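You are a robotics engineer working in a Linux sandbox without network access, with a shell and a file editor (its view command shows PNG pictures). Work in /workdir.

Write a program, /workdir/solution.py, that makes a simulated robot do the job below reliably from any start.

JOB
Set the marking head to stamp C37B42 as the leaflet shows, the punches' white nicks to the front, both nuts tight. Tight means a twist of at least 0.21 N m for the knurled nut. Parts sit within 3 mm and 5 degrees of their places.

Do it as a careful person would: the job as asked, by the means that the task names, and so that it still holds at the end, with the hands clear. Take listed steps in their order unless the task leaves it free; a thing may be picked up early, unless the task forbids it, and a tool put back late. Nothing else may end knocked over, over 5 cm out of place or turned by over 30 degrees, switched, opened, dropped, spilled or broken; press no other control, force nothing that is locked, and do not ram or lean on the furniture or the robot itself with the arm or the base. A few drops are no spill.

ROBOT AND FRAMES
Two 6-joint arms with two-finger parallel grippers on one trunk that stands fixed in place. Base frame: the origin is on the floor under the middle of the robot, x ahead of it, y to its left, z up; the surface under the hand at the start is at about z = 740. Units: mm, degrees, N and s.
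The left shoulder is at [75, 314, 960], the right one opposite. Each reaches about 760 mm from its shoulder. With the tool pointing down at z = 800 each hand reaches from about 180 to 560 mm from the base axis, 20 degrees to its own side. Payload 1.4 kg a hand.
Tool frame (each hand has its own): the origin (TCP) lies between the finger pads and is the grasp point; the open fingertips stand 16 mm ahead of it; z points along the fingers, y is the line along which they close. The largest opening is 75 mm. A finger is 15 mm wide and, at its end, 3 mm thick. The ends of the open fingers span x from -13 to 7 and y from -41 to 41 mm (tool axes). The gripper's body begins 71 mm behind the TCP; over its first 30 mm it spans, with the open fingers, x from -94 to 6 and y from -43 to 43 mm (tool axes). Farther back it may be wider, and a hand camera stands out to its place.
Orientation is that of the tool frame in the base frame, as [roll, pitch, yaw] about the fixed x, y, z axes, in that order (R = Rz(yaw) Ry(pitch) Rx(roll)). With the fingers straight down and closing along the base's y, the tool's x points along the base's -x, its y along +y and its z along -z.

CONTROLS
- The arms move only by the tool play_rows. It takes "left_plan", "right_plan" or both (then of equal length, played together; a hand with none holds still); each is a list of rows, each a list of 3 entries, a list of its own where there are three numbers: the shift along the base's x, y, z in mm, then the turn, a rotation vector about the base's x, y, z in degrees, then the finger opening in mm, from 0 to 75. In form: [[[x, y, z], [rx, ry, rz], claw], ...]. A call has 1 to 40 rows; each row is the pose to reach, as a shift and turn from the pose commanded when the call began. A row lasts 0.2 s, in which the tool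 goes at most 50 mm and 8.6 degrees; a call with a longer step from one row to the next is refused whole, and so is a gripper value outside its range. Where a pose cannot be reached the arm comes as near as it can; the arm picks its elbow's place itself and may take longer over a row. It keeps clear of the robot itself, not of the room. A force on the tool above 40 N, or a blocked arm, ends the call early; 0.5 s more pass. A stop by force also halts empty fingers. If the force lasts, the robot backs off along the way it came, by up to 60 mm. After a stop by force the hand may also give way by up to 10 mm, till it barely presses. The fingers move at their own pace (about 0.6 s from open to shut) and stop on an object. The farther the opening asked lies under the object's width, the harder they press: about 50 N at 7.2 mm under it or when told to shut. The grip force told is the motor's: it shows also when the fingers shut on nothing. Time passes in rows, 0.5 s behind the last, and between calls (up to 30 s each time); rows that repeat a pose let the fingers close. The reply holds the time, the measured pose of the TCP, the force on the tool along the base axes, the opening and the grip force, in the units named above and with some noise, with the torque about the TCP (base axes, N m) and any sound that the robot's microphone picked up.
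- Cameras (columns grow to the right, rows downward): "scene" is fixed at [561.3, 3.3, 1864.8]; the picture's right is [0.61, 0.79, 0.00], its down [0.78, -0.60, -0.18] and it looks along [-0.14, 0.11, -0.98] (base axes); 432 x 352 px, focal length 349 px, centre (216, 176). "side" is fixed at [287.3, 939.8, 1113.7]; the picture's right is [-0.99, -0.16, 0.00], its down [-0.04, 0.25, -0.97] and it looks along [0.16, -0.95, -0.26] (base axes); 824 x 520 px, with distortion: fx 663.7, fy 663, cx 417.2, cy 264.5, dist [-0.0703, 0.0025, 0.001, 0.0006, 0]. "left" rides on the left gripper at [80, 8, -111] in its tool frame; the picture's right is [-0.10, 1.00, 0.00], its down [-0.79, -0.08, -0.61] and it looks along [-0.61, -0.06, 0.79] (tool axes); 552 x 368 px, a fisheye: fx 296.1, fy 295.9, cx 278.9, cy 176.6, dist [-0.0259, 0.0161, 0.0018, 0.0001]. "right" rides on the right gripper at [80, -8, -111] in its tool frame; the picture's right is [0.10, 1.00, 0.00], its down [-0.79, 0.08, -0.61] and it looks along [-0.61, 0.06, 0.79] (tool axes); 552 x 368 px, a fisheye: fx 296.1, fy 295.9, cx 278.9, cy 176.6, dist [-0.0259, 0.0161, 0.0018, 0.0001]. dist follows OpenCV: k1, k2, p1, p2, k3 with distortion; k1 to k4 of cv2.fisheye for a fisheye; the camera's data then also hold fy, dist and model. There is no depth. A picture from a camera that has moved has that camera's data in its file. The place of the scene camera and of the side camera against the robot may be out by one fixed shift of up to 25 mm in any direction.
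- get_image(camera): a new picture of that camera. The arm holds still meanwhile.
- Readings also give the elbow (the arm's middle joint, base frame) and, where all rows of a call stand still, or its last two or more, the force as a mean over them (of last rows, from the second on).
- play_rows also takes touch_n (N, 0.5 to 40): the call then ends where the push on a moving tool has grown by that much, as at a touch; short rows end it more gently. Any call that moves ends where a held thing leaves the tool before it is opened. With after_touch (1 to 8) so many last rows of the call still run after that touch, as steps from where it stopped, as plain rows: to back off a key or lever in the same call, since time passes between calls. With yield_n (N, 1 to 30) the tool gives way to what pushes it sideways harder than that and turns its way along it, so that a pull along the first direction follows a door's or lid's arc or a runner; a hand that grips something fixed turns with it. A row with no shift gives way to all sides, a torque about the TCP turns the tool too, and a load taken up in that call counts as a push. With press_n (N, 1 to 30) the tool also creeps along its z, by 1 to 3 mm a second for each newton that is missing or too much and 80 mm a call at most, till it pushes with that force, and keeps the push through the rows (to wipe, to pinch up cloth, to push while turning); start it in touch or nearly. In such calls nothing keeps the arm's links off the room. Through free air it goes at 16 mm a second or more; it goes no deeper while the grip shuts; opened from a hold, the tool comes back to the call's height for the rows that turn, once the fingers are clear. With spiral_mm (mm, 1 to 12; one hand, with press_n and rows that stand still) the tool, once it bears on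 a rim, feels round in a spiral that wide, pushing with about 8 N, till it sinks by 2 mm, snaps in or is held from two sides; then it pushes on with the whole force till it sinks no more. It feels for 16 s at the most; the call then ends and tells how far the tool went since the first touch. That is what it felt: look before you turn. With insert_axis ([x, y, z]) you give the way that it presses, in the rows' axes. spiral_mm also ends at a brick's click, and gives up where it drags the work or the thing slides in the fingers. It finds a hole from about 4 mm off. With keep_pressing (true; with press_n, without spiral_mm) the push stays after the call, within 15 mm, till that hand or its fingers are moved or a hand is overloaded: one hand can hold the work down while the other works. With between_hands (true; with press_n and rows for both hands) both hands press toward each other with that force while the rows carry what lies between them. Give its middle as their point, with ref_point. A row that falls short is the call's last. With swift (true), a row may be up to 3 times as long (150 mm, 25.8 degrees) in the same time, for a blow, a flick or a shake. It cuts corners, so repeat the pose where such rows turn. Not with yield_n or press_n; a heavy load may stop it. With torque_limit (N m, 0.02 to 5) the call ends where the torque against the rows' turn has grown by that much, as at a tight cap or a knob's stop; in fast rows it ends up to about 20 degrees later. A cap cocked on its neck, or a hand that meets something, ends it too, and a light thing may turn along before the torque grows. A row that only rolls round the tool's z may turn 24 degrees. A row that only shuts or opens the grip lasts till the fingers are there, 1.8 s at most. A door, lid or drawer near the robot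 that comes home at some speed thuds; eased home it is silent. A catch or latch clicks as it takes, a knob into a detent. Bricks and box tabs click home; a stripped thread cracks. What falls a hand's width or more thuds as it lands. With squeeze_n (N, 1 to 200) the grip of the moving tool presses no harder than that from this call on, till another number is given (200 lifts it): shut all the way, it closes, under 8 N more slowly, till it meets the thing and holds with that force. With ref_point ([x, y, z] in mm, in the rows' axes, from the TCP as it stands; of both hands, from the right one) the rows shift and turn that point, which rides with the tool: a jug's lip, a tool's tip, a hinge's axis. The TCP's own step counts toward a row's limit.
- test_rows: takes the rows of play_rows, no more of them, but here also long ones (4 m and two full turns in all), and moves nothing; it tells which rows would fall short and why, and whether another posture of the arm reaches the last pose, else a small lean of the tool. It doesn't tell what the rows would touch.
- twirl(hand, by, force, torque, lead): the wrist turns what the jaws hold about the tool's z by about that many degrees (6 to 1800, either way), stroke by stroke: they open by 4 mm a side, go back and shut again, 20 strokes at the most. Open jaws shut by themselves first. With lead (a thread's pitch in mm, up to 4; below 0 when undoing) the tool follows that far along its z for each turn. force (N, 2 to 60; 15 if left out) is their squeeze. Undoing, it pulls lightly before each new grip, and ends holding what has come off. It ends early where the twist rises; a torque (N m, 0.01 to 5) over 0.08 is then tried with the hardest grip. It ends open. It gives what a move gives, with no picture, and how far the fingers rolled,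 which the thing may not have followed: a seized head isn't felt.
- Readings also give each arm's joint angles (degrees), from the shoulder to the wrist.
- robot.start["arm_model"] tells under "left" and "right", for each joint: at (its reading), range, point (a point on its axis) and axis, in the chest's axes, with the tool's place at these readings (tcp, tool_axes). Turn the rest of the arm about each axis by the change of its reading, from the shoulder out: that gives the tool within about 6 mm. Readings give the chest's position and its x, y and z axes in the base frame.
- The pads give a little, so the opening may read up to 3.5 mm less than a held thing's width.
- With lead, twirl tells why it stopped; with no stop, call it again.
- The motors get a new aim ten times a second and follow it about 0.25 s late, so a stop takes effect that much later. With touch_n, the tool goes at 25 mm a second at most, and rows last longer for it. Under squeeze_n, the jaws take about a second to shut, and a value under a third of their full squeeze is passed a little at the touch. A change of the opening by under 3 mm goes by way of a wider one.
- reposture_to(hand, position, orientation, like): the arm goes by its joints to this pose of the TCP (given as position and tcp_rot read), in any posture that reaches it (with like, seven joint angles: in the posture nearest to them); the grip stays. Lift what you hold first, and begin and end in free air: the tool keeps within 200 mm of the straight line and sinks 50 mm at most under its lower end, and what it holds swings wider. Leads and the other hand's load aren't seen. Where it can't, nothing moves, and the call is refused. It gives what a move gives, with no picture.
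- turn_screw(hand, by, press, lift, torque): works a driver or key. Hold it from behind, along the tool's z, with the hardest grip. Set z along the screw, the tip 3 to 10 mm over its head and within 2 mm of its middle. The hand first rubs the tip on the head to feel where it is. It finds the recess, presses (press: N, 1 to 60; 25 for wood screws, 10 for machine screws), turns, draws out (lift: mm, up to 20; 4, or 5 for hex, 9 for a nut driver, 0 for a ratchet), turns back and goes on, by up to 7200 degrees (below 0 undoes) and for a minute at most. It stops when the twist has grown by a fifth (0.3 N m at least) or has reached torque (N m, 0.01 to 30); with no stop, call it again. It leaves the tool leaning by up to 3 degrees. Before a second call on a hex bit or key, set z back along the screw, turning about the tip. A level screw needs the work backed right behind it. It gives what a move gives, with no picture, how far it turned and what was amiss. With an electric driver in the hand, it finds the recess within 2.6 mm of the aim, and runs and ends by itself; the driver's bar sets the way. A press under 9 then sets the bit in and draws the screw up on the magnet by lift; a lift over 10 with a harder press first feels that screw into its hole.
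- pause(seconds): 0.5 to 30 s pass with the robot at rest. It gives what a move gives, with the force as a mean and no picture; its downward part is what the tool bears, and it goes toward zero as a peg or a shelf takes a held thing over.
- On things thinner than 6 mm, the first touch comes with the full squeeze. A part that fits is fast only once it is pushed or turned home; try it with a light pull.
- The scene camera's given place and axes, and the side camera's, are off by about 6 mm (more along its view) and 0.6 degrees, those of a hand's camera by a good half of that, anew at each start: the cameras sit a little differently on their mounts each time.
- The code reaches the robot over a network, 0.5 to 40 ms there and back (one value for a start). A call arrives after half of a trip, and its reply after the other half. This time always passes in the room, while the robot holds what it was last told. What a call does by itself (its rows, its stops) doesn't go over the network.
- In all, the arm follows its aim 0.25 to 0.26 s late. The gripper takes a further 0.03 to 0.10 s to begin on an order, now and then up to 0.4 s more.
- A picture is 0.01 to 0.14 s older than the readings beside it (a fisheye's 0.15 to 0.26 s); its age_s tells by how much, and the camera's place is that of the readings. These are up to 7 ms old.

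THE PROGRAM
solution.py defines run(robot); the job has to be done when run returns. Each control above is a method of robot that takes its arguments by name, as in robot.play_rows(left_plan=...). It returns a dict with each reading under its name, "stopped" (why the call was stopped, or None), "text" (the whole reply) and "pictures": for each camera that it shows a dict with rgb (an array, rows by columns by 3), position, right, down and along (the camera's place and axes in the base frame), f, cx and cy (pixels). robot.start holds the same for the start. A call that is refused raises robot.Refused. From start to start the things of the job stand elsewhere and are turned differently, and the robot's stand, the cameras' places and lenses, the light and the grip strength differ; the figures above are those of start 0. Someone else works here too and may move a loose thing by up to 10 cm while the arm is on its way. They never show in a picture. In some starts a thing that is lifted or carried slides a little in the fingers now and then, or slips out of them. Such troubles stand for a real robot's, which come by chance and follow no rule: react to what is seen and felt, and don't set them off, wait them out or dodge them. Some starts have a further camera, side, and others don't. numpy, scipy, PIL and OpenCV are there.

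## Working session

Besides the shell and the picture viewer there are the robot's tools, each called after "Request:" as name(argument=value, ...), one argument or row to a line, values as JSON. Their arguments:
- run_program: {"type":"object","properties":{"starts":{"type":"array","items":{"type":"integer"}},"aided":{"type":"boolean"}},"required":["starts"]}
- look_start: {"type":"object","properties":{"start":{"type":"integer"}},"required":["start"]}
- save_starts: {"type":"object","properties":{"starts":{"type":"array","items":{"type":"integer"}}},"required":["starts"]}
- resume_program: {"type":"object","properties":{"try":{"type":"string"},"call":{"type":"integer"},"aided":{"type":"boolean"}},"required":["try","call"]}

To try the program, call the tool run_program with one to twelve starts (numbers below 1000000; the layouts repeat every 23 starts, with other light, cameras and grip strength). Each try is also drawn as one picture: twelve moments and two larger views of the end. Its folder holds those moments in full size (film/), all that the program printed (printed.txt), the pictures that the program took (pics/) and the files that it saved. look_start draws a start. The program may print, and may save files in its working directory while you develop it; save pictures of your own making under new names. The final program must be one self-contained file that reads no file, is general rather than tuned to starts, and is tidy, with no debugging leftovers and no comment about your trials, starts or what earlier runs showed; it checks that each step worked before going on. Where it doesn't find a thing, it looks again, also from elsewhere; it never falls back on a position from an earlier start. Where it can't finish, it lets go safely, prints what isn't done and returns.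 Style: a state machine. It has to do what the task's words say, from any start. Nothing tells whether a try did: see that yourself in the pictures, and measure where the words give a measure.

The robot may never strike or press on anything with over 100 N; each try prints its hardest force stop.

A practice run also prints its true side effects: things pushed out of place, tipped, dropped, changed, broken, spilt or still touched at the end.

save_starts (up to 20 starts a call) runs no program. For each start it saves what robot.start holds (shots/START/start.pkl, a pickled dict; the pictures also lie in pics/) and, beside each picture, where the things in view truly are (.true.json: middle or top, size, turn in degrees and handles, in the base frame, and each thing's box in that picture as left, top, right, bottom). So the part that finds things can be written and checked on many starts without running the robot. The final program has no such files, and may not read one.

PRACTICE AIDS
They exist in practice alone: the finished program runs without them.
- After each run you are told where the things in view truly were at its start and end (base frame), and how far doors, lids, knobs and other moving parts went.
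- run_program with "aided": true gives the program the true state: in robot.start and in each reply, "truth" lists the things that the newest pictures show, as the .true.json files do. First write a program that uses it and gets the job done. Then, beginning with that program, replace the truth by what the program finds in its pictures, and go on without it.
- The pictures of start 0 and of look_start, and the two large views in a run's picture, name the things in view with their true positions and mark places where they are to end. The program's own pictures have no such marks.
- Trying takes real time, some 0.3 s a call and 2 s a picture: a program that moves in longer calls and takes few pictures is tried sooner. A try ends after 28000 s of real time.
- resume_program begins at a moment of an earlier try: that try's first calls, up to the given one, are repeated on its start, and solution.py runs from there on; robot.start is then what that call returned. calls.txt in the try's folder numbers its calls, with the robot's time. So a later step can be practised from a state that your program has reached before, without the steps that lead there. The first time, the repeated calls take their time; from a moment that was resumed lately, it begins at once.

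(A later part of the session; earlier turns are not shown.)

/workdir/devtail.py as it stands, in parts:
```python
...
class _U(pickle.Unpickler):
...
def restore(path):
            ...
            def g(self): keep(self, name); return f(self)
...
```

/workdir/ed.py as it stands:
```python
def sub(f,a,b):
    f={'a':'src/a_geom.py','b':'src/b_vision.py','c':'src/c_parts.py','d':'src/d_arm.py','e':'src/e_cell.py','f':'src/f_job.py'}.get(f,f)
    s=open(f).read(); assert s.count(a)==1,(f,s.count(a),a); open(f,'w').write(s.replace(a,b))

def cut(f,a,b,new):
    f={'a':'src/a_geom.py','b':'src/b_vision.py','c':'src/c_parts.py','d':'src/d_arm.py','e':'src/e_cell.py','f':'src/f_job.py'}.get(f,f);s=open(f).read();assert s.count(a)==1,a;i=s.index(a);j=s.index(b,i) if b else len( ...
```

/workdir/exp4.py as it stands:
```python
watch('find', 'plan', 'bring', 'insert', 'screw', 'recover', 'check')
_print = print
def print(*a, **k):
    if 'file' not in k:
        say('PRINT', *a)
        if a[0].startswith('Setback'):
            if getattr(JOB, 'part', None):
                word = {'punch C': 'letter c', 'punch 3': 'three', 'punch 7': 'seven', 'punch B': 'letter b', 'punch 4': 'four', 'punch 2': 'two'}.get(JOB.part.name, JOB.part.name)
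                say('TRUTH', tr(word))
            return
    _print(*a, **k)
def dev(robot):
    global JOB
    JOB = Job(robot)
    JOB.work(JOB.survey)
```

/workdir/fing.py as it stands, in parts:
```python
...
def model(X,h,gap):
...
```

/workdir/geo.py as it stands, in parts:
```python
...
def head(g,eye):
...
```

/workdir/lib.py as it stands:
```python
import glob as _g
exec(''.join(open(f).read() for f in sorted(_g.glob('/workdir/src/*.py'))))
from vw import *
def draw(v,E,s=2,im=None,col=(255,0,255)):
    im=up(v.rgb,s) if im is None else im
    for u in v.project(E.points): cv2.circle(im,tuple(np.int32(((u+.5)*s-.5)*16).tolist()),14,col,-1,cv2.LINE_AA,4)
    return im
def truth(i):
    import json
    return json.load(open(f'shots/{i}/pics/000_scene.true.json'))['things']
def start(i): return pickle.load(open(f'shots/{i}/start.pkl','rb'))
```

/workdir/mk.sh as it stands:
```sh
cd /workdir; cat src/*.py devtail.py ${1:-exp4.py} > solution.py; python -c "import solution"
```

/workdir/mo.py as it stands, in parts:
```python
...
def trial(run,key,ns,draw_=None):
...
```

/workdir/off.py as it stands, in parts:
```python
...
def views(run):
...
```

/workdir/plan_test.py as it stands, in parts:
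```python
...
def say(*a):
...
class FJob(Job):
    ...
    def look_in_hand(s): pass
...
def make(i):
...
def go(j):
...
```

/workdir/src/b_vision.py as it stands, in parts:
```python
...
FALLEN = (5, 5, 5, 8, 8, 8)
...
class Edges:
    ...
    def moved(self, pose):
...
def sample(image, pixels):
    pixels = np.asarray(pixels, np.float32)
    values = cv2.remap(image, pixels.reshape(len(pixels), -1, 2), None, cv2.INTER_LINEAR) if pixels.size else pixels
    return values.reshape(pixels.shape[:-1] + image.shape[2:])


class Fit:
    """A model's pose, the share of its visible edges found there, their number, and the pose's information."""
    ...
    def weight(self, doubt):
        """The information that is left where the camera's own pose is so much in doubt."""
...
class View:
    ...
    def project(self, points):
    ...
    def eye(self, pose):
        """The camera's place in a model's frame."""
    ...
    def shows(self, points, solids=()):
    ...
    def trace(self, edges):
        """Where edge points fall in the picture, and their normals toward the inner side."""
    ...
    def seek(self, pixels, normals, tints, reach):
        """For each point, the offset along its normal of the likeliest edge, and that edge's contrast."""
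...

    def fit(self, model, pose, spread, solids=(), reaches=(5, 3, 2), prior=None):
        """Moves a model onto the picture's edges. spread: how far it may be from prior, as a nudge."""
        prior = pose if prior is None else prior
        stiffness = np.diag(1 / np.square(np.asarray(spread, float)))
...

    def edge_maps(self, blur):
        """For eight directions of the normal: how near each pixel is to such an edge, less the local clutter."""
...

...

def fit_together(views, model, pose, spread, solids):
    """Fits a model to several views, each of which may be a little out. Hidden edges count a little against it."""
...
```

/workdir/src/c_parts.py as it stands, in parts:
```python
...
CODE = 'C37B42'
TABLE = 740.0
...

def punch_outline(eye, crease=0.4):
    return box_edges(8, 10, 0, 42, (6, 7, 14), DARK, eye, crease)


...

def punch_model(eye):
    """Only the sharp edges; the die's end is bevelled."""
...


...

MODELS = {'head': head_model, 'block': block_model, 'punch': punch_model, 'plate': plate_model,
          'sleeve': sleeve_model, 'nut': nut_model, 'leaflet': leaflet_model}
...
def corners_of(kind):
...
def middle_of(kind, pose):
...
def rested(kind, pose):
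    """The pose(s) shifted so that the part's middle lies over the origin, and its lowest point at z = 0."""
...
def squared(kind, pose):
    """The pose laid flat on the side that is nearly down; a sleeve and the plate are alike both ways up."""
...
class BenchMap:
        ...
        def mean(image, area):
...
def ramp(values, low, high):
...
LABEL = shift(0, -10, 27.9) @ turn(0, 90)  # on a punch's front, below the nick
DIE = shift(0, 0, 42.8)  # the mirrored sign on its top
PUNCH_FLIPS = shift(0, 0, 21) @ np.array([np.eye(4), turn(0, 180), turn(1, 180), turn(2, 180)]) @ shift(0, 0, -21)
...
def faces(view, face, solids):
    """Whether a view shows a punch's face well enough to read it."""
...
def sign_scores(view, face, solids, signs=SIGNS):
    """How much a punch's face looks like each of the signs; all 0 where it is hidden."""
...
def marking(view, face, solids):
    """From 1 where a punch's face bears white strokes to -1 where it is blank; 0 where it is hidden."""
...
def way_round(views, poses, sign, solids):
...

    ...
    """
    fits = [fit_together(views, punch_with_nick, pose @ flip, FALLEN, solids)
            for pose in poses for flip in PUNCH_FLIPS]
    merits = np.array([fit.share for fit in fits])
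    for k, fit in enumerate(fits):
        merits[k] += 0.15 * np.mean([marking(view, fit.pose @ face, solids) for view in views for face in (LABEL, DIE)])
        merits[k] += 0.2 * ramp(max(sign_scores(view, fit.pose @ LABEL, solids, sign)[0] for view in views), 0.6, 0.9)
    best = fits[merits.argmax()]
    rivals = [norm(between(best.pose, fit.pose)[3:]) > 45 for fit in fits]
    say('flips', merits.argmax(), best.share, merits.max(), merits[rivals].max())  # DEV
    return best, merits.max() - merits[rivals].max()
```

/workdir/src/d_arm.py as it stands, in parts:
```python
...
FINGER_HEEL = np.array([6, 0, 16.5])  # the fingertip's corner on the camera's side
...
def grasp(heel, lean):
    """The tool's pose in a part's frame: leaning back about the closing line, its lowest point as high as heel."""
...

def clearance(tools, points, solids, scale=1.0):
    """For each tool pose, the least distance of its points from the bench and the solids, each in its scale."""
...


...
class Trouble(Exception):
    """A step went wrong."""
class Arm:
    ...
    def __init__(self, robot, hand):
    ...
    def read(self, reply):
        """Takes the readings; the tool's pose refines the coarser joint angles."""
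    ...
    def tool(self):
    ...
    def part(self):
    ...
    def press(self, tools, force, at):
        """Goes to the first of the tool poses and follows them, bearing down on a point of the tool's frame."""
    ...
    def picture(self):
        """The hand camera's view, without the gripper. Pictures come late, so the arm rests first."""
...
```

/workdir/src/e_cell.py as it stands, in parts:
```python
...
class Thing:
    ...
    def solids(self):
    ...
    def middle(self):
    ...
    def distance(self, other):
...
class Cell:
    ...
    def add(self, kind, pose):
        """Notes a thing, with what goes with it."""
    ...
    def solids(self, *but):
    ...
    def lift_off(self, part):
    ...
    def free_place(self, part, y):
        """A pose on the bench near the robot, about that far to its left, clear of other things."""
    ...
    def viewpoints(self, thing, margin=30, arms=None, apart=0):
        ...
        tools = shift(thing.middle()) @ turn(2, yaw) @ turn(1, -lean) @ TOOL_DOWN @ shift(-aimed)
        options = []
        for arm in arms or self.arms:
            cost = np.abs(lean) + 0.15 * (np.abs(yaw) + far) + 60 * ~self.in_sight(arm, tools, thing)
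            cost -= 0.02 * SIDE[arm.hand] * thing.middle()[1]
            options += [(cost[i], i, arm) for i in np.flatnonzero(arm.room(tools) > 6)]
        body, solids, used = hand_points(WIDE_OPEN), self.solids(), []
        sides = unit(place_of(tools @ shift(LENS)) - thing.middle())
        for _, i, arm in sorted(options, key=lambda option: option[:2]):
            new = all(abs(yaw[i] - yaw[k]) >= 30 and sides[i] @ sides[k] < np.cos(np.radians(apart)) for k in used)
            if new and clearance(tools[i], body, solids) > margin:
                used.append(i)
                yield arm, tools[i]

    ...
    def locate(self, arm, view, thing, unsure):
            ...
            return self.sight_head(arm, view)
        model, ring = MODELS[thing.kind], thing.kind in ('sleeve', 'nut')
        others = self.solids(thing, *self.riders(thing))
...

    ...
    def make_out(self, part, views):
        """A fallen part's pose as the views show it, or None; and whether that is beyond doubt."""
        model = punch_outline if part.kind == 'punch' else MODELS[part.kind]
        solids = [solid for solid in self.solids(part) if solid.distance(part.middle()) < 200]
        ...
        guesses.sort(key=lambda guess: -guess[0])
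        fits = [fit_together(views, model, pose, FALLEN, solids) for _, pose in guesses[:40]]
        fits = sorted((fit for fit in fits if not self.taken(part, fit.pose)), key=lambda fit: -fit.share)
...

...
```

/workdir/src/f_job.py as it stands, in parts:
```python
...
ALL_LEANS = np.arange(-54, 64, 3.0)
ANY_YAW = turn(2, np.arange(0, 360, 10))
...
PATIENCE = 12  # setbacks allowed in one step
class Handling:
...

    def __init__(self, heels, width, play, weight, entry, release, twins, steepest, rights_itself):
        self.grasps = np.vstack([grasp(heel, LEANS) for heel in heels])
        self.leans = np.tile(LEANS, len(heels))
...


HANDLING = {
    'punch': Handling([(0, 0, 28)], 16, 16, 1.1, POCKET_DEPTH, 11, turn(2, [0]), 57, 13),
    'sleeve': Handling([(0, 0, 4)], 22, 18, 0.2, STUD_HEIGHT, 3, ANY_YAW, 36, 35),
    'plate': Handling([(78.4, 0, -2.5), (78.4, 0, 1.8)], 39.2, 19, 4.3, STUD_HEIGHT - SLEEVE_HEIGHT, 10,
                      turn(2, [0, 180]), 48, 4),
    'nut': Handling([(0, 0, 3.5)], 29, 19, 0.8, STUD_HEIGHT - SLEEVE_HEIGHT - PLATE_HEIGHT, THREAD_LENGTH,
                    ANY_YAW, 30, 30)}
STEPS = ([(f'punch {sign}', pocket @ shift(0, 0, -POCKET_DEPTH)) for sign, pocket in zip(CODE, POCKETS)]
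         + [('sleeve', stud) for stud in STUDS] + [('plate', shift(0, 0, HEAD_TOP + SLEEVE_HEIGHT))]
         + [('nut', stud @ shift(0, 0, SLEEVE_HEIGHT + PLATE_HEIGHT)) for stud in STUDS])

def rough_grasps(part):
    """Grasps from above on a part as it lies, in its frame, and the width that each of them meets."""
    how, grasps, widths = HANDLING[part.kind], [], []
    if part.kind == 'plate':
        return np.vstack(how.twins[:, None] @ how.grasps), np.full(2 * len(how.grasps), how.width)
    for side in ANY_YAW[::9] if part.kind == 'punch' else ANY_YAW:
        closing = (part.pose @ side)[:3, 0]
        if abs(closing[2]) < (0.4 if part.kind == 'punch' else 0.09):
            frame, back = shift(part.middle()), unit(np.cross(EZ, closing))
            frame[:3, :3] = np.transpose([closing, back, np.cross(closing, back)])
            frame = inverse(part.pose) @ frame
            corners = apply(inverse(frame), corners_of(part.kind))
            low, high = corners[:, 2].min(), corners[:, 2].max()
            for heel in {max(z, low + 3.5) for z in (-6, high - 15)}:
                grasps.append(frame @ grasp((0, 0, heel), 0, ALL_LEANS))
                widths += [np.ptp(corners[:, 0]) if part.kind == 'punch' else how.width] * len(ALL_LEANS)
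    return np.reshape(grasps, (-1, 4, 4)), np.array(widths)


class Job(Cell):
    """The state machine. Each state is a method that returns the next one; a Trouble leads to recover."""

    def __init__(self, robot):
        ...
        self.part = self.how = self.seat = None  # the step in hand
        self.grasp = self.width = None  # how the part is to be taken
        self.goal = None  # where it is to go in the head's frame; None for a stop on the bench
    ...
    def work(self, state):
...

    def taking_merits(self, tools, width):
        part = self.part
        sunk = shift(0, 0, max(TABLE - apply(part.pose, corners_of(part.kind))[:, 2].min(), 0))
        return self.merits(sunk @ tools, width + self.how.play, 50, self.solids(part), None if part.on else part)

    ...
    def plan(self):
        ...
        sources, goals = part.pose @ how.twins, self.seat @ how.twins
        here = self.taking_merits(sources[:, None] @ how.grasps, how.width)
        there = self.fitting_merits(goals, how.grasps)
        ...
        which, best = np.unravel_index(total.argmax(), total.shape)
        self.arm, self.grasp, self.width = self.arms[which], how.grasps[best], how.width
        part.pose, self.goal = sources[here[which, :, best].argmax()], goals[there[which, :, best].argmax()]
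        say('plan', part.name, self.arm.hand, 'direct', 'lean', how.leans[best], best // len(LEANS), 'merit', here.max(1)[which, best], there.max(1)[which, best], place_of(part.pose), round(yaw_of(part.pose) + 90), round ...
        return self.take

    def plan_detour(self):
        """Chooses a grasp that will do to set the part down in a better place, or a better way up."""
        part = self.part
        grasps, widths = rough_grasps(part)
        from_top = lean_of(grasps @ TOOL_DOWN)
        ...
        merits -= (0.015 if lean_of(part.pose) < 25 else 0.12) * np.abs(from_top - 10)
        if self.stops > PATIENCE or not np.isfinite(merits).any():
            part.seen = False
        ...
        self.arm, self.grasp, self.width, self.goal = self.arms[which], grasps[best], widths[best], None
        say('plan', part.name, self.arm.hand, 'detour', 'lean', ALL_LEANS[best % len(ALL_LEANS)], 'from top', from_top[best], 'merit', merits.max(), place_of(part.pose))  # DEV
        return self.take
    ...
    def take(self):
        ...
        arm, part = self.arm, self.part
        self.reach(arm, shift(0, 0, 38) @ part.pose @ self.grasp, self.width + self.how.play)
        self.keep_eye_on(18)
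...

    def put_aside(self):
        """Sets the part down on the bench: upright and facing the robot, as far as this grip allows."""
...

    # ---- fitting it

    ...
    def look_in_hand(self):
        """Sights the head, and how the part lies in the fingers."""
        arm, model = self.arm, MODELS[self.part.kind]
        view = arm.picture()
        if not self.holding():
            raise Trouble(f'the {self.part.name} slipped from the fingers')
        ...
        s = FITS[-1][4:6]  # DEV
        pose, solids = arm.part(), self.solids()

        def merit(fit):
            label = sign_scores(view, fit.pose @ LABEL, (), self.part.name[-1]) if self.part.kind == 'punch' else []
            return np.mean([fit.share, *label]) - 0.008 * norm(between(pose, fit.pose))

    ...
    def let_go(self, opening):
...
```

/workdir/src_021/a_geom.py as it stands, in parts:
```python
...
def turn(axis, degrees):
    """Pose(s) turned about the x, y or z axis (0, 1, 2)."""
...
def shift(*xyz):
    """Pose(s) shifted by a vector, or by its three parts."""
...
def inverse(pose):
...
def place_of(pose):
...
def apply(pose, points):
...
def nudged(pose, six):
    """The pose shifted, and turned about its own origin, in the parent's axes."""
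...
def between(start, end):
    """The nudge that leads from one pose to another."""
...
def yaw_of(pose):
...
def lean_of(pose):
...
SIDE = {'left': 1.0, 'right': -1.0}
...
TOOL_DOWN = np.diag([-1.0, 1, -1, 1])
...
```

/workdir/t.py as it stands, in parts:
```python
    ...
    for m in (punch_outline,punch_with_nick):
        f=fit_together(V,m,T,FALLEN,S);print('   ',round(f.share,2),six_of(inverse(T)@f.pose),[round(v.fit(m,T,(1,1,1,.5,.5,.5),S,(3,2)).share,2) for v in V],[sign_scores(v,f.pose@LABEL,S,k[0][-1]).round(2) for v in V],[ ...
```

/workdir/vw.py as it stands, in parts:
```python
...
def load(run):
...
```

```bash
cd /workdir && grep -n "prior" src/*.py | head; python - <<'E'
from ed import *
cut('b','    def fit(self, model, pose, spread, solids=(), reaches=(5, 3, 2), prior=None):','    def edge_maps','''    def gauge(self, model, pose, solids, reach):
        """A row for each visible edge point: how a nudge shifts it, the found edge's offset and contrast, its weight."""
        edges = model(self.eye(pose)).moved(pose)
        edges = edges[self.shows(edges.points, solids)] if len(edges) else edges
        if not len(edges):
            return np.zeros((0, 9))
        pixels, normals = self.trace(edges)
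        slide = np.einsum('nak,nk->na', self.project(edges.points[:, None] + 0.1 * np.eye(3))
                          - pixels[:, None], normals) / 0.1
        return np.column_stack([slide, np.radians(np.cross(edges.points - place_of(pose), slide)),
                                *self.seek(pixels, normals, edges.tint, reach), edges.weight])

    def fit(self, model, pose, spread, solids=(), reaches=(5, 3, 2), others=()):
        """Moves a model onto the edges in this view, and in the others. spread: how far it may go, as a nudge."""
        prior, stiffness = pose, np.diag(1 / np.square(np.asarray(spread, float)))
        for reach in reaches:
            rows = np.vstack([view.gauge(model, pose, solids, reach) for view in (self, *others)])
            if len(rows) < 6:
                return Fit(pose)
            slopes, (offsets, contrast, worth) = rows[:, :6], rows[:, 6:].T
            trust = worth * np.minimum(contrast / 5, 1) / 0.6 ** 2
            step, away = np.zeros(6), between(prior, pose)
            for scale in np.geomspace(reach, 0.25 * reach, 6):
                weights = trust / (1 + ((offsets - slopes @ step) / scale) ** 2 / 2) ** 2
                information = slopes.T * weights @ slopes
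                step = np.linalg.solve(information + stiffness, slopes.T * weights @ offsets - stiffness @ away)
            pose = nudged(pose, step)
        found = (contrast > 0) & (np.abs(offsets - slopes @ step) < 0.9)
        return Fit(pose, np.average(found, weights=worth), len(rows), information)

''')
sub('b',''' if pixels.size else pixels
''','\n')
cut('b','def fit_together(',None,'''def fit_together(views, model, pose, solids):
    """Fits a model to several views, each of which may be a little out. Hidden edges count a little against it."""
    pose = views[0].fit(model, pose, FALLEN, solids, (7, 5, 4, 3), views[1:]).pose
    fits = [view.fit(model, pose, (1, 1, 1, 0.5, 0.5, 0.5), solids, (3, 2)) for view in views]
    count, whole = sum(fit.count for fit in fits), sum(len(model(view.eye(pose))) for view in views)
    return Fit(pose, sum(fit.share * fit.count for fit in fits) / (0.8 * count + 0.2 * whole), count)


''')
sub('c','pose @ flip, FALLEN, solids)','pose @ flip, solids)')
sub('e','model, pose, FALLEN, solids)','model, pose, solids)')
E
sed -i 's/fit_together(V,m,T,FALLEN,S)/fit_together(V,m,T,S)/' t.py
(python mo.py 0 > /tmp/mo0.txt 2>&1 & python mo.py 1 > /tmp/mo1.txt 2>&1; wait; cat /tmp/mo0.txt /tmp/mo1.txt | cut -c1-230)
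```

```text
src/b_vision.py:209:    def fit(self, model, pose, spread, solids=(), reaches=(5, 3, 2), prior=None):
src/b_vision.py:210:        """Moves a model onto the picture's edges. spread: how far it may be from prior, as a nudge."""
src/b_vision.py:211:        prior = pose if prior is None else prior
src/b_vision.py:225:            step, away = np.zeros(6), between(prior, pose)
10 punch 7 (-88.0, 0) [479, 483, 487] | 0.71 0.78 [-0. -1.  1.] 1.0 -88.0 True [[3.0, 0.71, 1.03, 0.83]] 5
12 punch B (-90.0, 90) [161, 169, 178] | 0.68 0.67 [-0. -1.  1.] 83.0 -87.0 False [[20.0, 0.68, 0.73, 0.67]] 5
17 punch 3 (-84.0, 90) [156, 235, 160] | 0.72 0.81 [-1. -0.  1.] 90.0 -83.0 True [[3.0, 0.72, 0.99, 0.81]] 5
20 punch C (-90.0, 12) [112, 121, 171] | 0.78 0.78 [ 1.  0. -1.] 13.0 -91.0 False [[0.0, 0.78, 0.85, 0.85]] 4
21 punch C (-90.0, 90) [100, 157, 165] | 0.75 0.64 [-1. -0.  1.] 90.0 -90.0 True [[5.0, 0.75, 1.0, 0.71]] 4
3 punch 3 (-90.0, 90) [108, 347, 508] | 0.64 0.66 [ 0. -0.  0.] 89.0 -87.0 False [[2.0, 0.64, 0.66, 0.66]] 5
17 punch C (-119.0, 68) [50] | 0.93 0.91 [ 5.  1. -1.] 74.0 -117.0 True [[3.0, 0.93, 1.2, 0.9]] 2
18 punch C (-124.0, 67) [50, 54] | 0.81 0.78 [-1.  0.  1.] 73.0 -122.0 True [[3.0, 0.81, 1.08, 0.78]] 3
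33 punch B (-62.0, 90) [195] | 0.85 0.76 [-2.  3. -2.] 95.0 -65.0 True [[3.0, 0.85, 1.08, 0.77]] 2
33 punch B (-109.0, 90) [272] | 0.86 0.85 [11. -7. -3.] 21.0 -102.0 False [[4.0, 0.86, 0.92, 0.92]] 1
10 plate (-90.0, 10) [740, 744, 748] | 0.73 0.73 [ 1. -0. -3.] 13.0 89.0 True [] 4
16 punch 2 (-91.0, 23) [224, 232, 247] | 0.86 0.86 [ 1.  0. -1.] 23.0 -90.0 False [[0.0, 0.86, 0.94, 0.94]] 5
19 punch 4 (-89.0, 90) [314, 318, 323] | 0.67 0.71 [0. 0. 0.] 86.0 -89.0 False [[4.0, 0.67, 0.75, 0.69]] 5
20 punch C (-90.0, 0) [188, 259, 299] | 0.69 0.65 [-1.  0. -2.] 5.0 -90.0 False [[0.0, 0.69, 1.0, 0.75]] 4
23 punch 7 (-93.0, 90) [164, 219, 261] | 0.68 0.66 [-1. -0.  0.] 91.0 -92.0 False [[3.0, 0.68, 0.96, 0.69]] 5
5 punch C (-90.0, 15) [87, 196, 208] | 0.68 0.69 [-0.  0. -0.] 15.0 -89.0 False [[0.0, 0.68, 0.95, 0.77]] 4
17 punch C (-120.0, 55) [95, 148, 107] | 0.62 0.62 [ 5. -0.  0.] 56.0 -118.0 False [[7.0, 0.62, 0.92, 0.68]] 4
33 punch B (-69.0, 65) [137] | 0.93 0.89 [-3.  1. -1.] 71.0 -70.0 True [[3.0, 0.93, 1.17, 0.92]] 1
33 punch B (-73.0, 90) [215] | 0.72 0.76 [ 69.  22. -21.] 27.0 118.0 False [[23.0, 0.72, 0.8, 0.79]] 1
```

```bash
cd /workdir && cat > t.py <<'E'
from mo import *
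C=pickle.load(open('cases.pkl','rb'));D=[]
for run,ns in [('020_start20',[112,121,171]),('020_start16',[224,232,247]),('020_start10',[479,483,487]),('020_start5',[87,196,208])]:
    k=[k for r,k,g in C if r==run and g[0][0]==ns[0]][0];j,V,p=trial(run,k,ns);D+=[(v,p,k[0][-1]) for v in V]
for z in (42.5,43.5):
  for sx,sy in ((1,1),(1.1,1.2),(1.2,1.2),(1.1,1.3),(1.2,1.35),(1.3,1.4),(1.35,1.3)):
    print(z,sx,sy,np.array([sign_scores(v,p@shift(0,0,z)@np.diag([-sx,sy,1,1]),(),s)[0] for v,p,s in D]))
print(np.array([sign_scores(v,p@turn(2,180)@shift(0,0,z)@np.diag([-1.2,1.35,1,1]),(),s)[0] for v,p,s in D]))
E
python t.py | tail -15
```

```text
42.5 1 1 [0.57 0.57 0.56 0.46 0.56 0.45 0.87 0.91 0.89 0.55 0.53 0.53]
42.5 1.1 1.2 [0.72 0.69 0.76 0.61 0.6  0.6  0.89 0.92 0.89 0.67 0.76 0.77]
42.5 1.2 1.2 [0.72 0.61 0.73 0.63 0.66 0.64 0.87 0.9  0.85 0.65 0.79 0.77]
42.5 1.1 1.3 [0.8  0.74 0.82 0.75 0.74 0.7  0.87 0.89 0.87 0.7  0.83 0.85]
42.5 1.2 1.35 [0.77 0.61 0.77 0.78 0.81 0.71 0.85 0.9  0.85 0.66 0.82 0.82]
42.5 1.3 1.4 [0.7  0.46 0.69 0.69 0.84 0.68 0.83 0.87 0.78 0.56 0.77 0.76]
42.5 1.35 1.3 [0.7  0.47 0.73 0.67 0.81 0.72 0.83 0.88 0.76 0.56 0.81 0.77]
43.5 1 1 [0.57 0.57 0.56 0.47 0.56 0.46 0.87 0.92 0.87 0.55 0.54 0.54]
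43.5 1.1 1.2 [0.75 0.71 0.77 0.63 0.62 0.62 0.89 0.91 0.88 0.67 0.78 0.78]
43.5 1.2 1.2 [0.73 0.62 0.74 0.65 0.67 0.64 0.88 0.91 0.85 0.66 0.79 0.78]
43.5 1.1 1.3 [0.81 0.75 0.81 0.75 0.75 0.69 0.87 0.91 0.88 0.71 0.83 0.84]
43.5 1.2 1.35 [0.78 0.61 0.77 0.77 0.82 0.7  0.85 0.89 0.82 0.67 0.8  0.81]
43.5 1.3 1.4 [0.69 0.43 0.69 0.69 0.84 0.64 0.82 0.85 0.79 0.56 0.76 0.74]
43.5 1.35 1.3 [0.7  0.46 0.71 0.68 0.83 0.7  0.82 0.88 0.76 0.56 0.79 0.76]
[0.53 0.41 0.51 0.28 0.55 0.43 0.55 0.57 0.31 0.42 0.63 0.51]
```

```bash
cd /workdir && python - <<'E'
from ed import *
sub('c',"DIE = shift(0, 0, 42.8)  # the mirrored sign on its top","DIE = shift(0, 0, 43) @ np.diag([-1.1, 1.4, 1, 1])  # on its top: larger, and mirrored")
cut('c',"    merits = np.array([fit.share for fit in fits])","    best = fits[merits.argmax()]",'''    merits = np.array([fit.share for fit in fits])
    for k, fit in enumerate(fits):
        sights = [(view, fit.pose @ face, solids) for view in views for face in (LABEL, DIE)]
        merits[k] += 0.15 * np.mean([marking(*sight) for sight in sights])
        merits[k] += 0.2 * ramp(max(sign_scores(*sight, sign)[0] for sight in sights), 0.6, 0.9)
''')
sub('c',"    return best, merits.max() - merits[rivals].max()","    return Fit(best.pose, merits.max(), best.count), merits.max() - merits[rivals].max()")
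cut('f','def rough_grasps(part):','class Job(Cell):','''def rough_grasps(part):
    """Grasps on a part as it lies, in its frame: with the width that each meets, and how badly it suits the part."""
    how, standing = HANDLING[part.kind], lean_of(part.pose) < 25
    if standing or part.kind == 'plate':
        leans, grasps = ALL_LEANS, [grasp(heel, ALL_LEANS) for heel in how.heels]
    else:
        leans = np.arange(-180, 180, 5.0)
        grasps = [pinch(height, beyond, leans) for height in how.waists for beyond in (3.5, 0)]
    flaws = 0.015 * np.abs(leans - 10) + 0.1 * np.maximum(np.abs(leans - 5) - 45, 0) + 0.5 * np.arange(len(grasps))[:, None]
    sides = ANY_YAW[::9] if part.kind == 'punch' else how.twins
    slant = np.abs((part.pose @ sides)[:, 2, 0])
    sides = sides[slant < max(slant.min() + 0.05, 0.5 if standing or part.kind == 'punch' else 0)]
    widths = how.width + 4 * (part.kind == 'punch') * np.abs(sides[:, 1, 0]).round()
    return np.vstack(sides[:, None] @ np.vstack(grasps)), np.repeat(widths, flaws.size), np.tile(flaws.ravel(), len(sides))


''')
sub('d','def clearance(','''def pinch(height, beyond, lean):
    """A grasp from any direction, with the fingertips so far beyond a point on the part's axis."""
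    return shift(0, 0, height) @ turn(2, 90) @ turn(1, -lean) @ TOOL_DOWN @ shift(1.5, 0, beyond - FINGER_HEEL[2])


def clearance(''')
sub('f','''    def __init__(self, heels, width, play, weight, entry, release, twins, steepest, rights_itself):
''','''    def __init__(self, heels, waists, width, play, weight, entry, release, twins, steepest, rights_itself):
        self.heels, self.waists = heels, waists  # where it is gripped when it stands, and when it lies
''')
sub('f',"[(0, 0, 28)], 16","[(0, 0, 28)], (29, 21, 12), 16")
sub('f',"[(0, 0, 4)], 22","[(0, 0, 4)], (8,), 22")
sub('f',"(78.4, 0, 1.8)], 39.2","(78.4, 0, 1.8)], (), 39.2")
sub('f',"[(0, 0, 3.5)], 29","[(0, 0, 3.5)], (9.5,), 29")
cut('f',"        grasps, widths = rough_grasps(part)","        if self.stops > PATIENCE",'''        grasps, widths, flaws = rough_grasps(part)
        merits = -np.array([flaws, flaws])
        for width in set(widths):
            merits[:, widths == width] += self.taking_merits(part.pose @ grasps[widths == width], width)
''')
sub('f',"'lean', ALL_LEANS[best % len(ALL_LEANS)], 'from top', from_top[best],","'lean', signed_lean(part.pose @ self.grasp), 'from top', signed_lean(self.grasp),")
E
cat >> src/d_arm.py <<'E'
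def signed_lean(tool): return np.degrees(np.arctan2(-tool[2, 0], -tool[2, 2]))  # DEV
E
python - <<'E'
from lib import *
print(signed_lean(grasp((0,0,0),30)),signed_lean(grasp((0,0,0),-30)))
E
```

```text
29.999999999999996 -29.999999999999996
```

```bash
cd /workdir && python - <<'E'
from ed import *
cut('f','def rough_grasps(part):','class Job(Cell):','''def rough_grasps(part):
    """Families of grasps on a part as it lies, in its frame, with the width that they meet and how awkward each is."""
    how, height = HANDLING[part.kind], np.ptp(corners_of(part.kind)[:, 2])
    sides = ANY_YAW[::9] if part.kind == 'punch' else how.twins
    if lean_of(part.pose) < 25 or part.kind == 'plate':
        leans, grasps = ALL_LEANS, [grasp(heel, ALL_LEANS) for heel in how.heels]
    else:
        leans = np.arange(-180, 180, 5.0)
        grasps = [pinch(waist, beyond, leans) for waist in how.waists for beyond in (3.5, 0)]
        if part.kind == 'sleeve':
            sides = np.vstack([sides, shift(0, 0, height) @ turn(0, 180) @ sides])
        sides = sides[np.abs((part.pose @ sides)[:, 2, 0]) < (0.75 if part.kind == 'punch' else 0.09)]
        for end in turn(1, [-90, 90]):
            yield shift(0, 0, height / 2) @ end @ pinch(0, 1.5, leans), height, 18
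    awkward = 0.015 * np.abs(leans - 10) + 0.1 * np.maximum(np.abs(leans - 5) - 45, 0)
    for side in sides:
        width = how.width + 4 * (part.kind == 'punch' and abs(side[1, 0]) > 0.5)
        yield side @ np.vstack(grasps), width, np.add.outer(0.5 * np.arange(len(grasps)), awkward).ravel()


''')
cut('f',"        grasps, widths, flaws = rough_grasps(part)","        return self.take\n\n    def holding",'''        options = []
        for (grasps, width, awkward), play in itertools.product(rough_grasps(part), (self.how.play, 8)):
            merits = self.taking_merits(part.pose @ grasps, width + play) - awkward + 0.15 * play
            which, best = np.unravel_index(merits.argmax(), merits.shape)
            options.append((merits.max(), self.arms[which], grasps[best], width, play))
        merit, *choice = max(options, key=lambda option: option[0])
        if self.stops > PATIENCE or not np.isfinite(merit):
            part.fallen = True
            raise Trouble(f'neither arm can take the {part.name}')
        (self.arm, self.grasp, self.width, self.play), self.goal = choice, None
        say('plan', part.name, self.arm.hand, 'detour', 'lean', signed_lean(part.pose @ self.grasp), 'from top', signed_lean(self.grasp), 'merit', merit, place_of(part.pose), self.width, self.play)  # DEV
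''')
sub('f','''    def taking_merits(self, tools, width):''','''    def taking_merits(self, tools, gap):''')
sub('f','sunk @ tools, width + self.how.play, 50','sunk @ tools, gap, 50')
sub('f','sources[:, None] @ how.grasps, how.width)','sources[:, None] @ how.grasps, how.width + how.play)')
sub('f','self.arm, self.grasp, self.width = self.arms[which], how.grasps[best], how.width\n','self.arm, self.grasp, self.width, self.play = self.arms[which], how.grasps[best], how.width, how.play\n')
sub('f','part.pose @ self.grasp, self.width + self.how.play)','part.pose @ self.grasp, self.width + self.play)')
sub('f','self.grasp = self.width = None  #','self.grasp = self.width = self.play = None  #')
cut('f','    def put_aside(self):','    # ---- fitting it','''    def resting_pose(self):
        """Where the held part can be set down: upright and facing the robot, as far as this grip allows."""
        arm, part = self.arm, self.part
        turned = rested(part.kind, np.vstack(ANY_YAW[:, None] @ grasp((0, 0, 0), ALL_LEANS)) @ arm.grip)
        places = np.array([self.free_place(part, y) for y in (0, 220 * SIDE[arm.hand])])
        poses = places[:, None] @ turned
        tilt = np.minimum(lean_of(poses), 180 - lean_of(poses)) if part.kind == 'sleeve' else lean_of(poses)
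        askew = np.abs(yaw_of(inverse(self.head.pose) @ poses[..., None, :, :] @ self.how.twins)).min(-1)
        worth = np.where(tilt < self.how.rights_itself, 12 - 0.15 * tilt - 0.015 * askew, -0.15 * np.abs(tilt - 88))
        if part.kind == 'punch':
            worth += 20 * np.abs(poses[..., 2, :3]).max(-1)  # on a face, not on an edge
        tools = shift(0, 0, TABLE + 2 - places[0, 2, 3]) @ poses @ inverse(arm.grip)
        free = clearance(shift(0, 0, 20) @ tools, apply(arm.grip, corners_of(part.kind)), self.solids())
        worth += self.merits(tools, self.width + 16, 40, self.solids())[self.arms.index(arm)]
        worth += np.minimum(free - 12, 0) - [[0], [0.8]]
        if not np.isfinite(worth).any():
            raise Trouble(f'the {part.name} cannot be set down')
        return poses[np.unravel_index(worth.argmax(), worth.shape)]

    def put_aside(self):
        """Sets the part down on the bench, to take it anew."""
        arm, part = self.arm, self.part
        self.reach(arm, shift(0, 0, 25) @ self.resting_pose() @ inverse(arm.grip))
        self.look_in_hand()
        pose = self.resting_pose()
        say('aside', place_of(pose), 'tilt', lean_of(pose), 'yaw', yaw_of(pose), 'tool lean', signed_lean(pose @ inverse(arm.grip)))  # DEV
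        self.reach(arm, shift(0, 0, 18) @ pose @ inverse(arm.grip))
        arm.press(shift(0, 0, np.full(5, -4.0)) @ pose @ inverse(arm.grip), 0.8, arm.weight_at)
        part.pose, part.fallen = pose, lean_of(pose) > 3 or bool(self.setbacks)
        self.stops += 1
        self.let_go(self.width + 16)
        return self.find

''')
sub('f','''            label = sign_scores(view, fit.pose @ LABEL, (), self.part.name[-1]) if self.part.kind == 'punch' else []
''','''            label = sign_scores(view, fit.pose @ LABEL, (), self.part.name[-1]) if labelled else []
''')
sub('f','''        pose, solids = arm.part(), self.solids()
''','''        pose, solids = arm.part(), self.solids()
        labelled = self.part.kind == 'punch' and faces(view, pose @ LABEL, ())
        model = punch_outline if self.part.kind == 'punch' and not labelled else MODELS[self.part.kind]
''')
sub('f','''        arm, model = self.arm, MODELS[self.part.kind]
        view = arm.picture()
        if not''','''        arm, view = self.arm, self.arm.picture()
        if not''')
sub('e',"model, ring = MODELS[thing.kind], thing.kind in ('sleeve', 'nut')","model, ring = OUTLINES[thing.kind], thing.kind in ('sleeve', 'nut')")
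sub('e',"model = punch_outline if part.kind == 'punch' else MODELS[part.kind]","model = OUTLINES[part.kind]")
sub('f',"model = punch_outline if self.part.kind == 'punch' and not labelled else MODELS[self.part.kind]","model = punch_front if labelled else MODELS[self.part.kind]")
E
sed -i 's/OUTLINES\[thing.kind\]/MODELS[thing.kind]/; s/model = OUTLINES\[part.kind\]/model = MODELS[part.kind]/' src/e_cell.py
sed -i "s/def punch_model(eye):/def punch_front(eye):/; s/'punch': punch_model,/'punch': punch_outline,/; s/punch_outline/punch_model/g; s/\"\"\"Only the sharp edges; the die's end is bevelled.\"\"\"/\"\"\"Without the die's end, which is dark against the fingers.\"\"\"/" src/c_parts.py
grep -n "punch_model\|punch_front\|punch_outline" src/*.py
cat > fall_test.py <<'E'
from plan_test import *
rng=np.random.default_rng(int(sys.argv[1]))
for it in range(int(sys.argv[2])):
    i=int(rng.integers(23));j=make(i);j.head.seen=True
    mode=sys.argv[3] if len(sys.argv)>3 else rng.choice(['pocket','block','bench','bench','sleeve','nut','nut','head'])
    name=mode if mode in('sleeve','nut','plate') else 'punch '+CODE[rng.integers(6)]
    p=[t for t in j.things if t.name==name][0];j.steps=[s for s in STEPS if s[0]==name][:1];on=p.on
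    yaw=turn(2,rng.uniform(0,360));att=turn(0,rng.choice([90,90,90,180]))@turn(2,90*rng.integers(4))
    if mode=='pocket': p.pose=p.pose@shift(0,8,21)@turn(0,-67)@shift(0,0,-22)
    elif mode=='head': p.pose=j.head.pose@j.steps[0][1]@shift(0,8,30)@turn(0,rng.choice([-90,90]))@shift(0,0,-22);on=j.head
    else:
        for _ in range(1000):
            yaw=turn(2,rng.uniform(0,360))
            if mode=='plate': att=np.eye(4);j.lift_off(p)
            c=p.middle()+rng.normal(size=3)*20 if mode=='block' else p.middle()+rng.uniform()*(j.head.middle()-p.middle())+rng.normal(size=3)*40
            pose=shift(c[0],c[1],760 if mode=='block' else 740)@rested(p.kind,yaw@att)
            pts=np.vstack([apply(pose,corners_of(p.kind)),middle_of(p.kind,pose)])
            if min(s.distance(pts).min() for s in j.solids(p))>-.1: break
        p.pose=pose if mode=='block' else squared(p.kind,pose);on=on if mode=='block' else None
    p.on=on;p.seen=True;j.last_handled=p;j.setbacks=[np.eye(4)]
    h=f'{i} {mode} {p.middle().round()} t{lean_of(p.pose):.0f} ax{np.degrees(np.arctan2(p.pose[1,2],p.pose[0,2])):.0f}';t0=time.time()
    print(h,go(j)[:260],round(time.time()-t0),flush=True)
E
python fall_test.py 0 14 pocket > /tmp/f0 2>&1 & python fall_test.py 1 20 > /tmp/f1 2>&1; wait; cat /tmp/f0 /tmp/f1
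```

```text
src/c_parts.py:38:def punch_model(eye, crease=0.4):
src/c_parts.py:44:    return joined([punch_model(eye, crease)] + (nick if unit(eye)[1] < -0.3 else []))
src/c_parts.py:47:def punch_front(eye):
src/c_parts.py:81:MODELS = {'head': head_model, 'block': block_model, 'punch': punch_model, 'plate': plate_model,
src/f_job.py:288:        model = punch_front if labelled else MODELS[self.part.kind]
19 pocket [493. 215. 769.] t67 ax32  B:l~-7>(360,20,t0) B:l36  8
1 pocket [563. 248. 769.] t67 ax14  C:l~13>(360,21,t89) C:r~50>(360,0,t1) C:r18  16
11 pocket [439. 195. 769.] t67 ax7  B:l~-12>(360,0,t1) B:l24  8
12 pocket [480. 250. 769.] t67 ax-15  2:l~-7>(360,-0,t0) 2:l18  8
9 pocket [465. 318. 769.] t67 ax36  2:l~-12>(360,20,t1) 2:l15  9
19 pocket [537. 243. 769.] t67 ax32  3:l~3>(356,20,t10) 3:r33  8
1 pocket [604. 300. 769.] t67 ax14  3:l~23>(346,16,t87) 3:r~-25>(358,0,t5) 3:r21  15
0 pocket [448. 281. 769.] t67 ax12  C:l~-12>(360,0,t1) C:l18  10
5 pocket [491. 185. 769.] t67 ax7  B:l~-2>(358,0,t5) B:r15  8
18 pocket [609. 373. 769.] t67 ax-34  2:l~23>(346,16,t87) 2:r~-35>(360,-0,t1) 2:l15  17
19 pocket [559. 209. 769.] t67 ax32  4:l~8>(339,20,t87) 4:l~-15>(339,20,t87) 4:l~-15>(339,20,t87) 4:l~-15>(339,20,t87) 4:l~-15>(339,20,t87) 4:l~-15>(339,20,t87) 4:l~-15>(339,20,t87) 4:l~-15>(339,20,t87) 4:l~-15>(339,20,t87) 4:l~-15>(339,20,t87) 4:l~-15>(339,20,t87) 4:l~-15>(339,20,t87) 4:l~-15>( 95
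13 pocket [481. 186. 769.] t67 ax20  4:l~-7>(360,-0,t0) 4:r24  10
9 pocket [400. 320. 769.] t67 ax36  7:l~-17>(360,20,t1) 7:l21  9
12 pocket [440. 302. 769.] t67 ax-15  7:l~-12>(360,0,t1) 7:l27  8
10 sleeve [430. -95. 751.] t90 ax-108  sl:l~50>(365,6,t90) sl:r~50>(360,0,t1) sl:r15  19
14 sleeve [ 433. -270.  748.] t0 ax0  sl:r15  1
22 block [467. 206. 770.] t90 ax-180  7:l~55>(360,0,t1) 7:r24  7
6 nut [ 497. -266.  744.] t180 ax0  nu:r~-35>(352,-7,t91) nu:l~35>(358,-2,t16) nu:r15[r220]  26
12 nut [ 535. -174.  755.] t90 ax-167  nu:r~50>(360,0,t1) nu:r18[r150]  13
11 block [472. 241. 782.] t180 ax80  2:l~-50>(346,16,t88) 2:r~50>(360,0,t1) 2:l18  18
5 nut [ 536. -262.  744.] t180 ax0  nu:r~-35>(353,-8,t91) nu:l~-40>(360,-0,t1) nu:r15[r220]  25
0 bench [462. 138. 762.] t180 ax0  7:l~55>(346,-16,t89) 7:l~-25>(357,-1,t8) 7:l15  20
13 pocket [418. 206. 769.] t67 ax20  B:l~-17>(360,-0,t1) B:r21  10
20 block [469. 298. 782.] t180 ax-31  2:l~55>(336,-26,t89) 2:l~50>(349,-11,t4) 2:l18  21
18 nut [387. -53. 755.] t90 ax4  nu:r~-5>(353,-8,t88) nu:l~-25>(358,2,t14) nu:l24[l125]  17
0 pocket [499. 292. 769.] t67 ax12  4:l~-2>(358,0,t5) 4:l15  9
20 nut [ 469. -161.  755.] t90 ax33  nu:r~5>(343,-18,t89) nu:l~50>(350,-10,t1) nu:r18[r150]  22
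3 bench [573.  56. 748.] t90 ax74  Setback: neither arm can take the punch 3. Not done: punch 3. 3
17 bench [520. 120. 750.] t90 ax-173  7:l~-10>(344,-14,t90) 7:l~-10>(360,21,t89) 7:r~50>(360,-0,t1) 7:l27  25
16 bench [474. 110. 762.] t180 ax0  B:l~40>(357,-30,t101) B:r~50>(350,-50,t1) B:l24  20
16 nut [ 512. -290.  755.] t90 ax-80  nu:r~-35>(349,-50,t4) nu:r18[r150]  15
17 bench [584. 181. 748.] t90 ax-165  3:l~50>(360,-0,t1) 3:r21  9
5 bench [479.  87. 762.] t180 ax0  7:r~55>(346,16,t89) 7:r~-25>(358,0,t5) 7:r15  19
1 sleeve [462. -99. 751.] t90 ax-38  sl:l~50>(360,0,t179) sl:r15  11
```

```bash
cd /workdir && python - <<'E'
from ed import *
sub('f','''        worth = np.where(tilt < self.how.rights_itself, 12 - 0.15 * tilt - 0.015 * askew, -0.15 * np.abs(tilt - 88))
''','''        worth = np.where(tilt < self.how.rights_itself, 16 - 0.15 * tilt - 0.015 * askew,
                         -0.15 * np.abs(tilt - 88) - 3 * poses[..., 0, 2])  # else lying, its top toward the robot
''')
E
python fall_test.py 0 24 pocket > /tmp/f0 2>&1 & python fall_test.py 2 24 > /tmp/f1 2>&1; wait; cut -c1-200 /tmp/f0 /tmp/f1
```

```text
19 pocket [493. 215. 769.] t67 ax32  B:l~-7>(360,20,t0) B:l36  8
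1 pocket [563. 248. 769.] t67 ax14  C:l~13>(379,11,t89) C:r~50>(360,0,t1) C:r18  16
11 pocket [439. 195. 769.] t67 ax7  B:l~-12>(360,0,t1) B:l24  9
12 pocket [480. 250. 769.] t67 ax-15  2:l~-7>(360,-0,t0) 2:l18  8
9 pocket [465. 318. 769.] t67 ax36  2:l~-12>(360,20,t1) 2:l15  9
19 pocket [537. 243. 769.] t67 ax32  3:l~3>(356,20,t10) 3:r33  8
1 pocket [604. 300. 769.] t67 ax14  3:l~23>(379,11,t87) 3:r~50>(360,0,t1) 3:r21  16
0 pocket [448. 281. 769.] t67 ax12  C:l~-12>(360,0,t1) C:l18  10
5 pocket [491. 185. 769.] t67 ax7  B:l~-2>(358,0,t5) B:r15  7
18 pocket [609. 373. 769.] t67 ax-34  2:l~23>(379,11,t87) 2:r~50>(360,0,t1) 2:l15  16
19 pocket [559. 209. 769.] t67 ax32  4:l~8>(379,31,t87) 4:r~50>(359,21,t4) 4:l33  16
13 pocket [481. 186. 769.] t67 ax20  4:l~-7>(360,-0,t0) 4:r24  10
9 pocket [400. 320. 769.] t67 ax36  7:l~-17>(360,20,t1) 7:l21  9
12 pocket [440. 302. 769.] t67 ax-15  7:l~-12>(360,0,t1) 7:l27  8
16 pocket [423. 211. 769.] t67 ax2  B:l~-12>(350,-50,t1) B:l24  9
7 pocket [566. 327. 769.] t67 ax14  2:l~13>(379,11,t89) 2:r~50>(360,0,t1) 2:l15  18
1 pocket [563. 248. 769.] t67 ax14  C:l~13>(379,11,t89) C:r~50>(360,0,t1) C:r18  16
7 pocket [576. 288. 769.] t67 ax14  3:l~13>(379,11,t89) 3:r~50>(360,0,t1) 3:l24  18
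15 pocket [514. 334. 769.] t67 ax-30  7:l~-2>(358,0,t5) 7:r24  8
20 pocket [442. 214. 769.] t67 ax-25  4:l~-12>(350,-10,t1) 4:l21  10
13 pocket [391. 281. 769.] t67 ax20  7:l~-17>(360,-0,t1) 7:r18  10
14 pocket [475. 220. 769.] t67 ax-11  B:l~-7>(339,21,t3) B:l24  8
20 pocket [459. 250. 769.] t67 ax-25  3:l~-7>(349,-9,t3) 3:r21  11
14 pocket [468. 180. 769.] t67 ax-11  C:l~-7>(339,21,t3) C:r18  8
19 bench [529.  79. 748.] t90 ax126  Setback: neither arm can take the punch C. Not done: punch C. 4
2 block [411. 347. 770.] t90 ax66  B:l~-10>(359,11,t89) B:r~50>(340,-0,t1) B:l15 Setback: no free way for the right hand. 23
21 head [512.  49. 816.] t90 ax0  2:l~20>(376,14,t89) 2:r~50>(360,0,t1) 2:l18  17
7 bench [588.   1. 748.] t90 ax25  B:r~30>(376,-14,t90) B:l~50>(360,0,t1) B:l18  19
17 bench [500.  80. 748.] t90 ax-127  Setback: neither arm can take the punch C. Not done: punch C. 7
2 nut [ 419. -156.  755.] t90 ax-28  nu:r~-25>(338,-2,t14) nu:l24[l125]  12
8 pocket [485. 243. 769.] t67 ax-4  3:l~-2>(328,52,t8) 3:l33  8
14 nut [ 468. -140.  755.] t90 ax117  nu:r~15>(350,20,t87) nu:l~20>(338,16,t28) nu:r18[r150]  20
17 pocket [507. 216. 769.] t67 ax-29  4:l~-2>(358,0,t5) 4:l21  9
17 bench [477. 354. 762.] t180 ax0  7:l~-50>(371,19,t88) 7:r~50>(360,-0,t1) 7:r24  18
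0 bench [422. 203. 750.] t90 ax-14  7:l~35>(367,20,t89) 7:r~50>(360,-0,t1) 7:l15  16
15 head [512. -10. 816.] t90 ax0  7:r~25>(376,-14,t88) 7:l~50>(360,-0,t1) 7:r24  16
22 sleeve [ 396. -225.  751.] t90 ax-23  sl:l~50>(360,-0,t179) sl:r18  9
5 nut [ 510. -374.  744.] t180 ax0  nu:r~-35 Setback: no free way for the right hand. Not done: nut. 67
11 bench [407.  91. 762.] t180 ax0  B:r~50>(367,-20,t91) B:l~50>(330,210,t1) B:l18!  18
12 nut [ 589. -138.  755.] t90 ax108  nu:r~50>(370,-0,t90) nu:l~50>(360,-0,t1) nu:r18[r150]  21
4 nut [ 543. -113.  755.] t90 ax-2  nu:r~40>(370,3,t90) nu:r~50>(360,0,t1) nu:r18[r150]  22
5 nut [ 497. -195.  755.] t90 ax115  Setback: neither arm can take the nut. Not done: nut. 4
14 nut [434. -70. 755.] t90 ax16  nu:r~15>(349,15,t87) nu:r~-20>(338,17,t19) nu:r18[r150]  21
9 nut [ 421. -120.  755.] t90 ax-123  nu:r~50>(360,0,t1) nu:r24[r130]  13
21 block [556. 234. 770.] t90 ax12  4:l~10>(379,11,t88) 4:r~50>(360,0,t1) 4:l21  16
22 bench [502.  -6. 750.] t90 ax125  B:l~50>(360,0,t1) B:r24  6
10 nut [ 325. -205.  755.] t90 ax-66  nu:r~-40>(360,30,t1) nu:r15[r220]  13
5 sleeve [582. -52. 751.] t90 ax-2  sl:r~30>(362,-2,t159) sl:r15  11
```

```bash
cd /workdir && cat exp5.py; ls runs/021_start17/st | head -4; ls runs/021_start33/st | grep recover | head -2; sed -n 43,47p runs/021_start17/calls.txt; cat > exp6.py <<'E'
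exec(open('/workdir/exp4.py').read())
def dev(robot):
    global JOB
    JOB, state = restore(open('/workdir/resume.txt').read().split()[0])
    JOB.head.seen = True
    for t in JOB.things:
        if t.seat is not None: t.on = JOB.head
    JOB.steps = JOB.steps[:int(open('/workdir/resume.txt').read().split()[1])]
    JOB.work(state)
E
echo "021_start17/st/0045_recover.pkl 2" > resume.txt; sh mk.sh exp6.py
```

```text
import re
def dev(robot):
    rng=np.random.default_rng(0); arm=Arm(robot,'right'); out=[]
    n=60000
    T=shift(rng.uniform(200,420,n),rng.uniform(-480,120,n),rng.uniform(742,800,n))@turn(2,-90)@grasp((0,0,0),rng.uniform(-90,100,n),rng.uniform(-38,55,n))
    T=T[arm.room(T)>4][:900]
    for t in T:
        s=between(arm.reading,t); o=robot.test_rows(right_plan=[[s[:3].tolist(),s[3:].tolist(),48]]); out.append((t,o['text']))
    pickle.dump(out,open('probe.pkl','wb')); TAP.log.clear()
0035_find.pkl
0035_plan.pkl
0045_find.pkl
0045_recover.pkl
0063_recover.pkl
0131_recover.pkl
43 66.0 s get_image
44 67.2 s play_rows
45 70.1 s play_rows
46 72.8 s play_rows
47 73.5 s reposture_to
```

Request:
resume_program(
  try="021_start17",
  call=45,
  aided=true,
)

```text
start 17: the program ran to its end; ended at 131 s after 28 calls; force stops 0; side effects: type c is still touched; picture: runs/022_start17/film.png
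truly, at the start (base frame, mm): letter c punch middle [455.0, 245.0, 770.0], turned -119.0 degrees; figure three punch middle [520.0, 255.0, 770.0], turned -119.0 degrees; figure seven punch middle [514.0, 350.0, 770.0], turned -119.0 degrees; letter b punch middle [474.0, 280.0, 770.0], turned -119.0 degrees; figure four punch middle [500.0, 220.0, 770.0], turned -119.0 degrees; figure two punch middle [539.0, 290.0, 770.0], turned -119.0 degrees; stripper plate middle [587.0, -186.0, 758.0], turned -83.0 degrees; buffer sleeve middle [654.0, -38.0, 748.0], turned -122.0 degrees; buffer sleeve middle [570.0, -338.0, 748.0], turned 3.0 degrees; knurled nut middle [491.0, -302.0, 747.0], turned -98.0 degrees; knurled nut middle [420.0, -259.0, 747.0], turned 51.0 degrees; figure eight punch middle [494.0, 315.0, 770.0], turned -119.0 degrees; letter h punch middle [435.0, 211.0, 770.0], turned -119.0 degrees; type block middle [497.0, 267.0, 750.0], turned -119.0 degrees; figure one punch middle [559.0, 324.0, 770.0], turned -119.0 degrees; figure five punch middle [480.0, 185.0, 770.0], turned -119.0 degrees
truly, at the end (base frame, mm): letter c punch middle [346.0, -2.0, 784.0], turned -91.0 degrees; figure three punch middle [520.0, 255.0, 770.0], turned -119.0 degrees; figure seven punch middle [514.0, 350.0, 770.0], turned -119.0 degrees; letter b punch middle [474.0, 280.0, 770.0], turned -119.0 degrees; figure four punch middle [500.0, 220.0, 770.0], turned -119.0 degrees; figure two punch middle [539.0, 290.0, 770.0], turned -119.0 degrees; stripper plate middle [587.0, -186.0, 758.0], turned -83.0 degrees; buffer sleeve middle [654.0, -38.0, 748.0], turned -122.0 degrees; buffer sleeve middle [570.0, -338.0, 748.0], turned 3.0 degrees; knurled nut middle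 [491.0, -302.0, 747.0], turned -98.0 degrees; knurled nut middle [420.0, -259.0, 747.0], turned 51.0 degrees; letter h punch middle [435.0, 211.0, 770.0], turned -119.0 degrees; figure five punch middle [480.0, 185.0, 770.0], turned -119.0 degrees; plate rest middle [587.0, -186.0, 747.0], turned -83.0 degrees; type block middle [497.0, 267.0, 750.0], turned -119.0 degrees; figure eight punch middle [494.0, 315.0, 770.0], turned -119.0 degrees
CRASH
```

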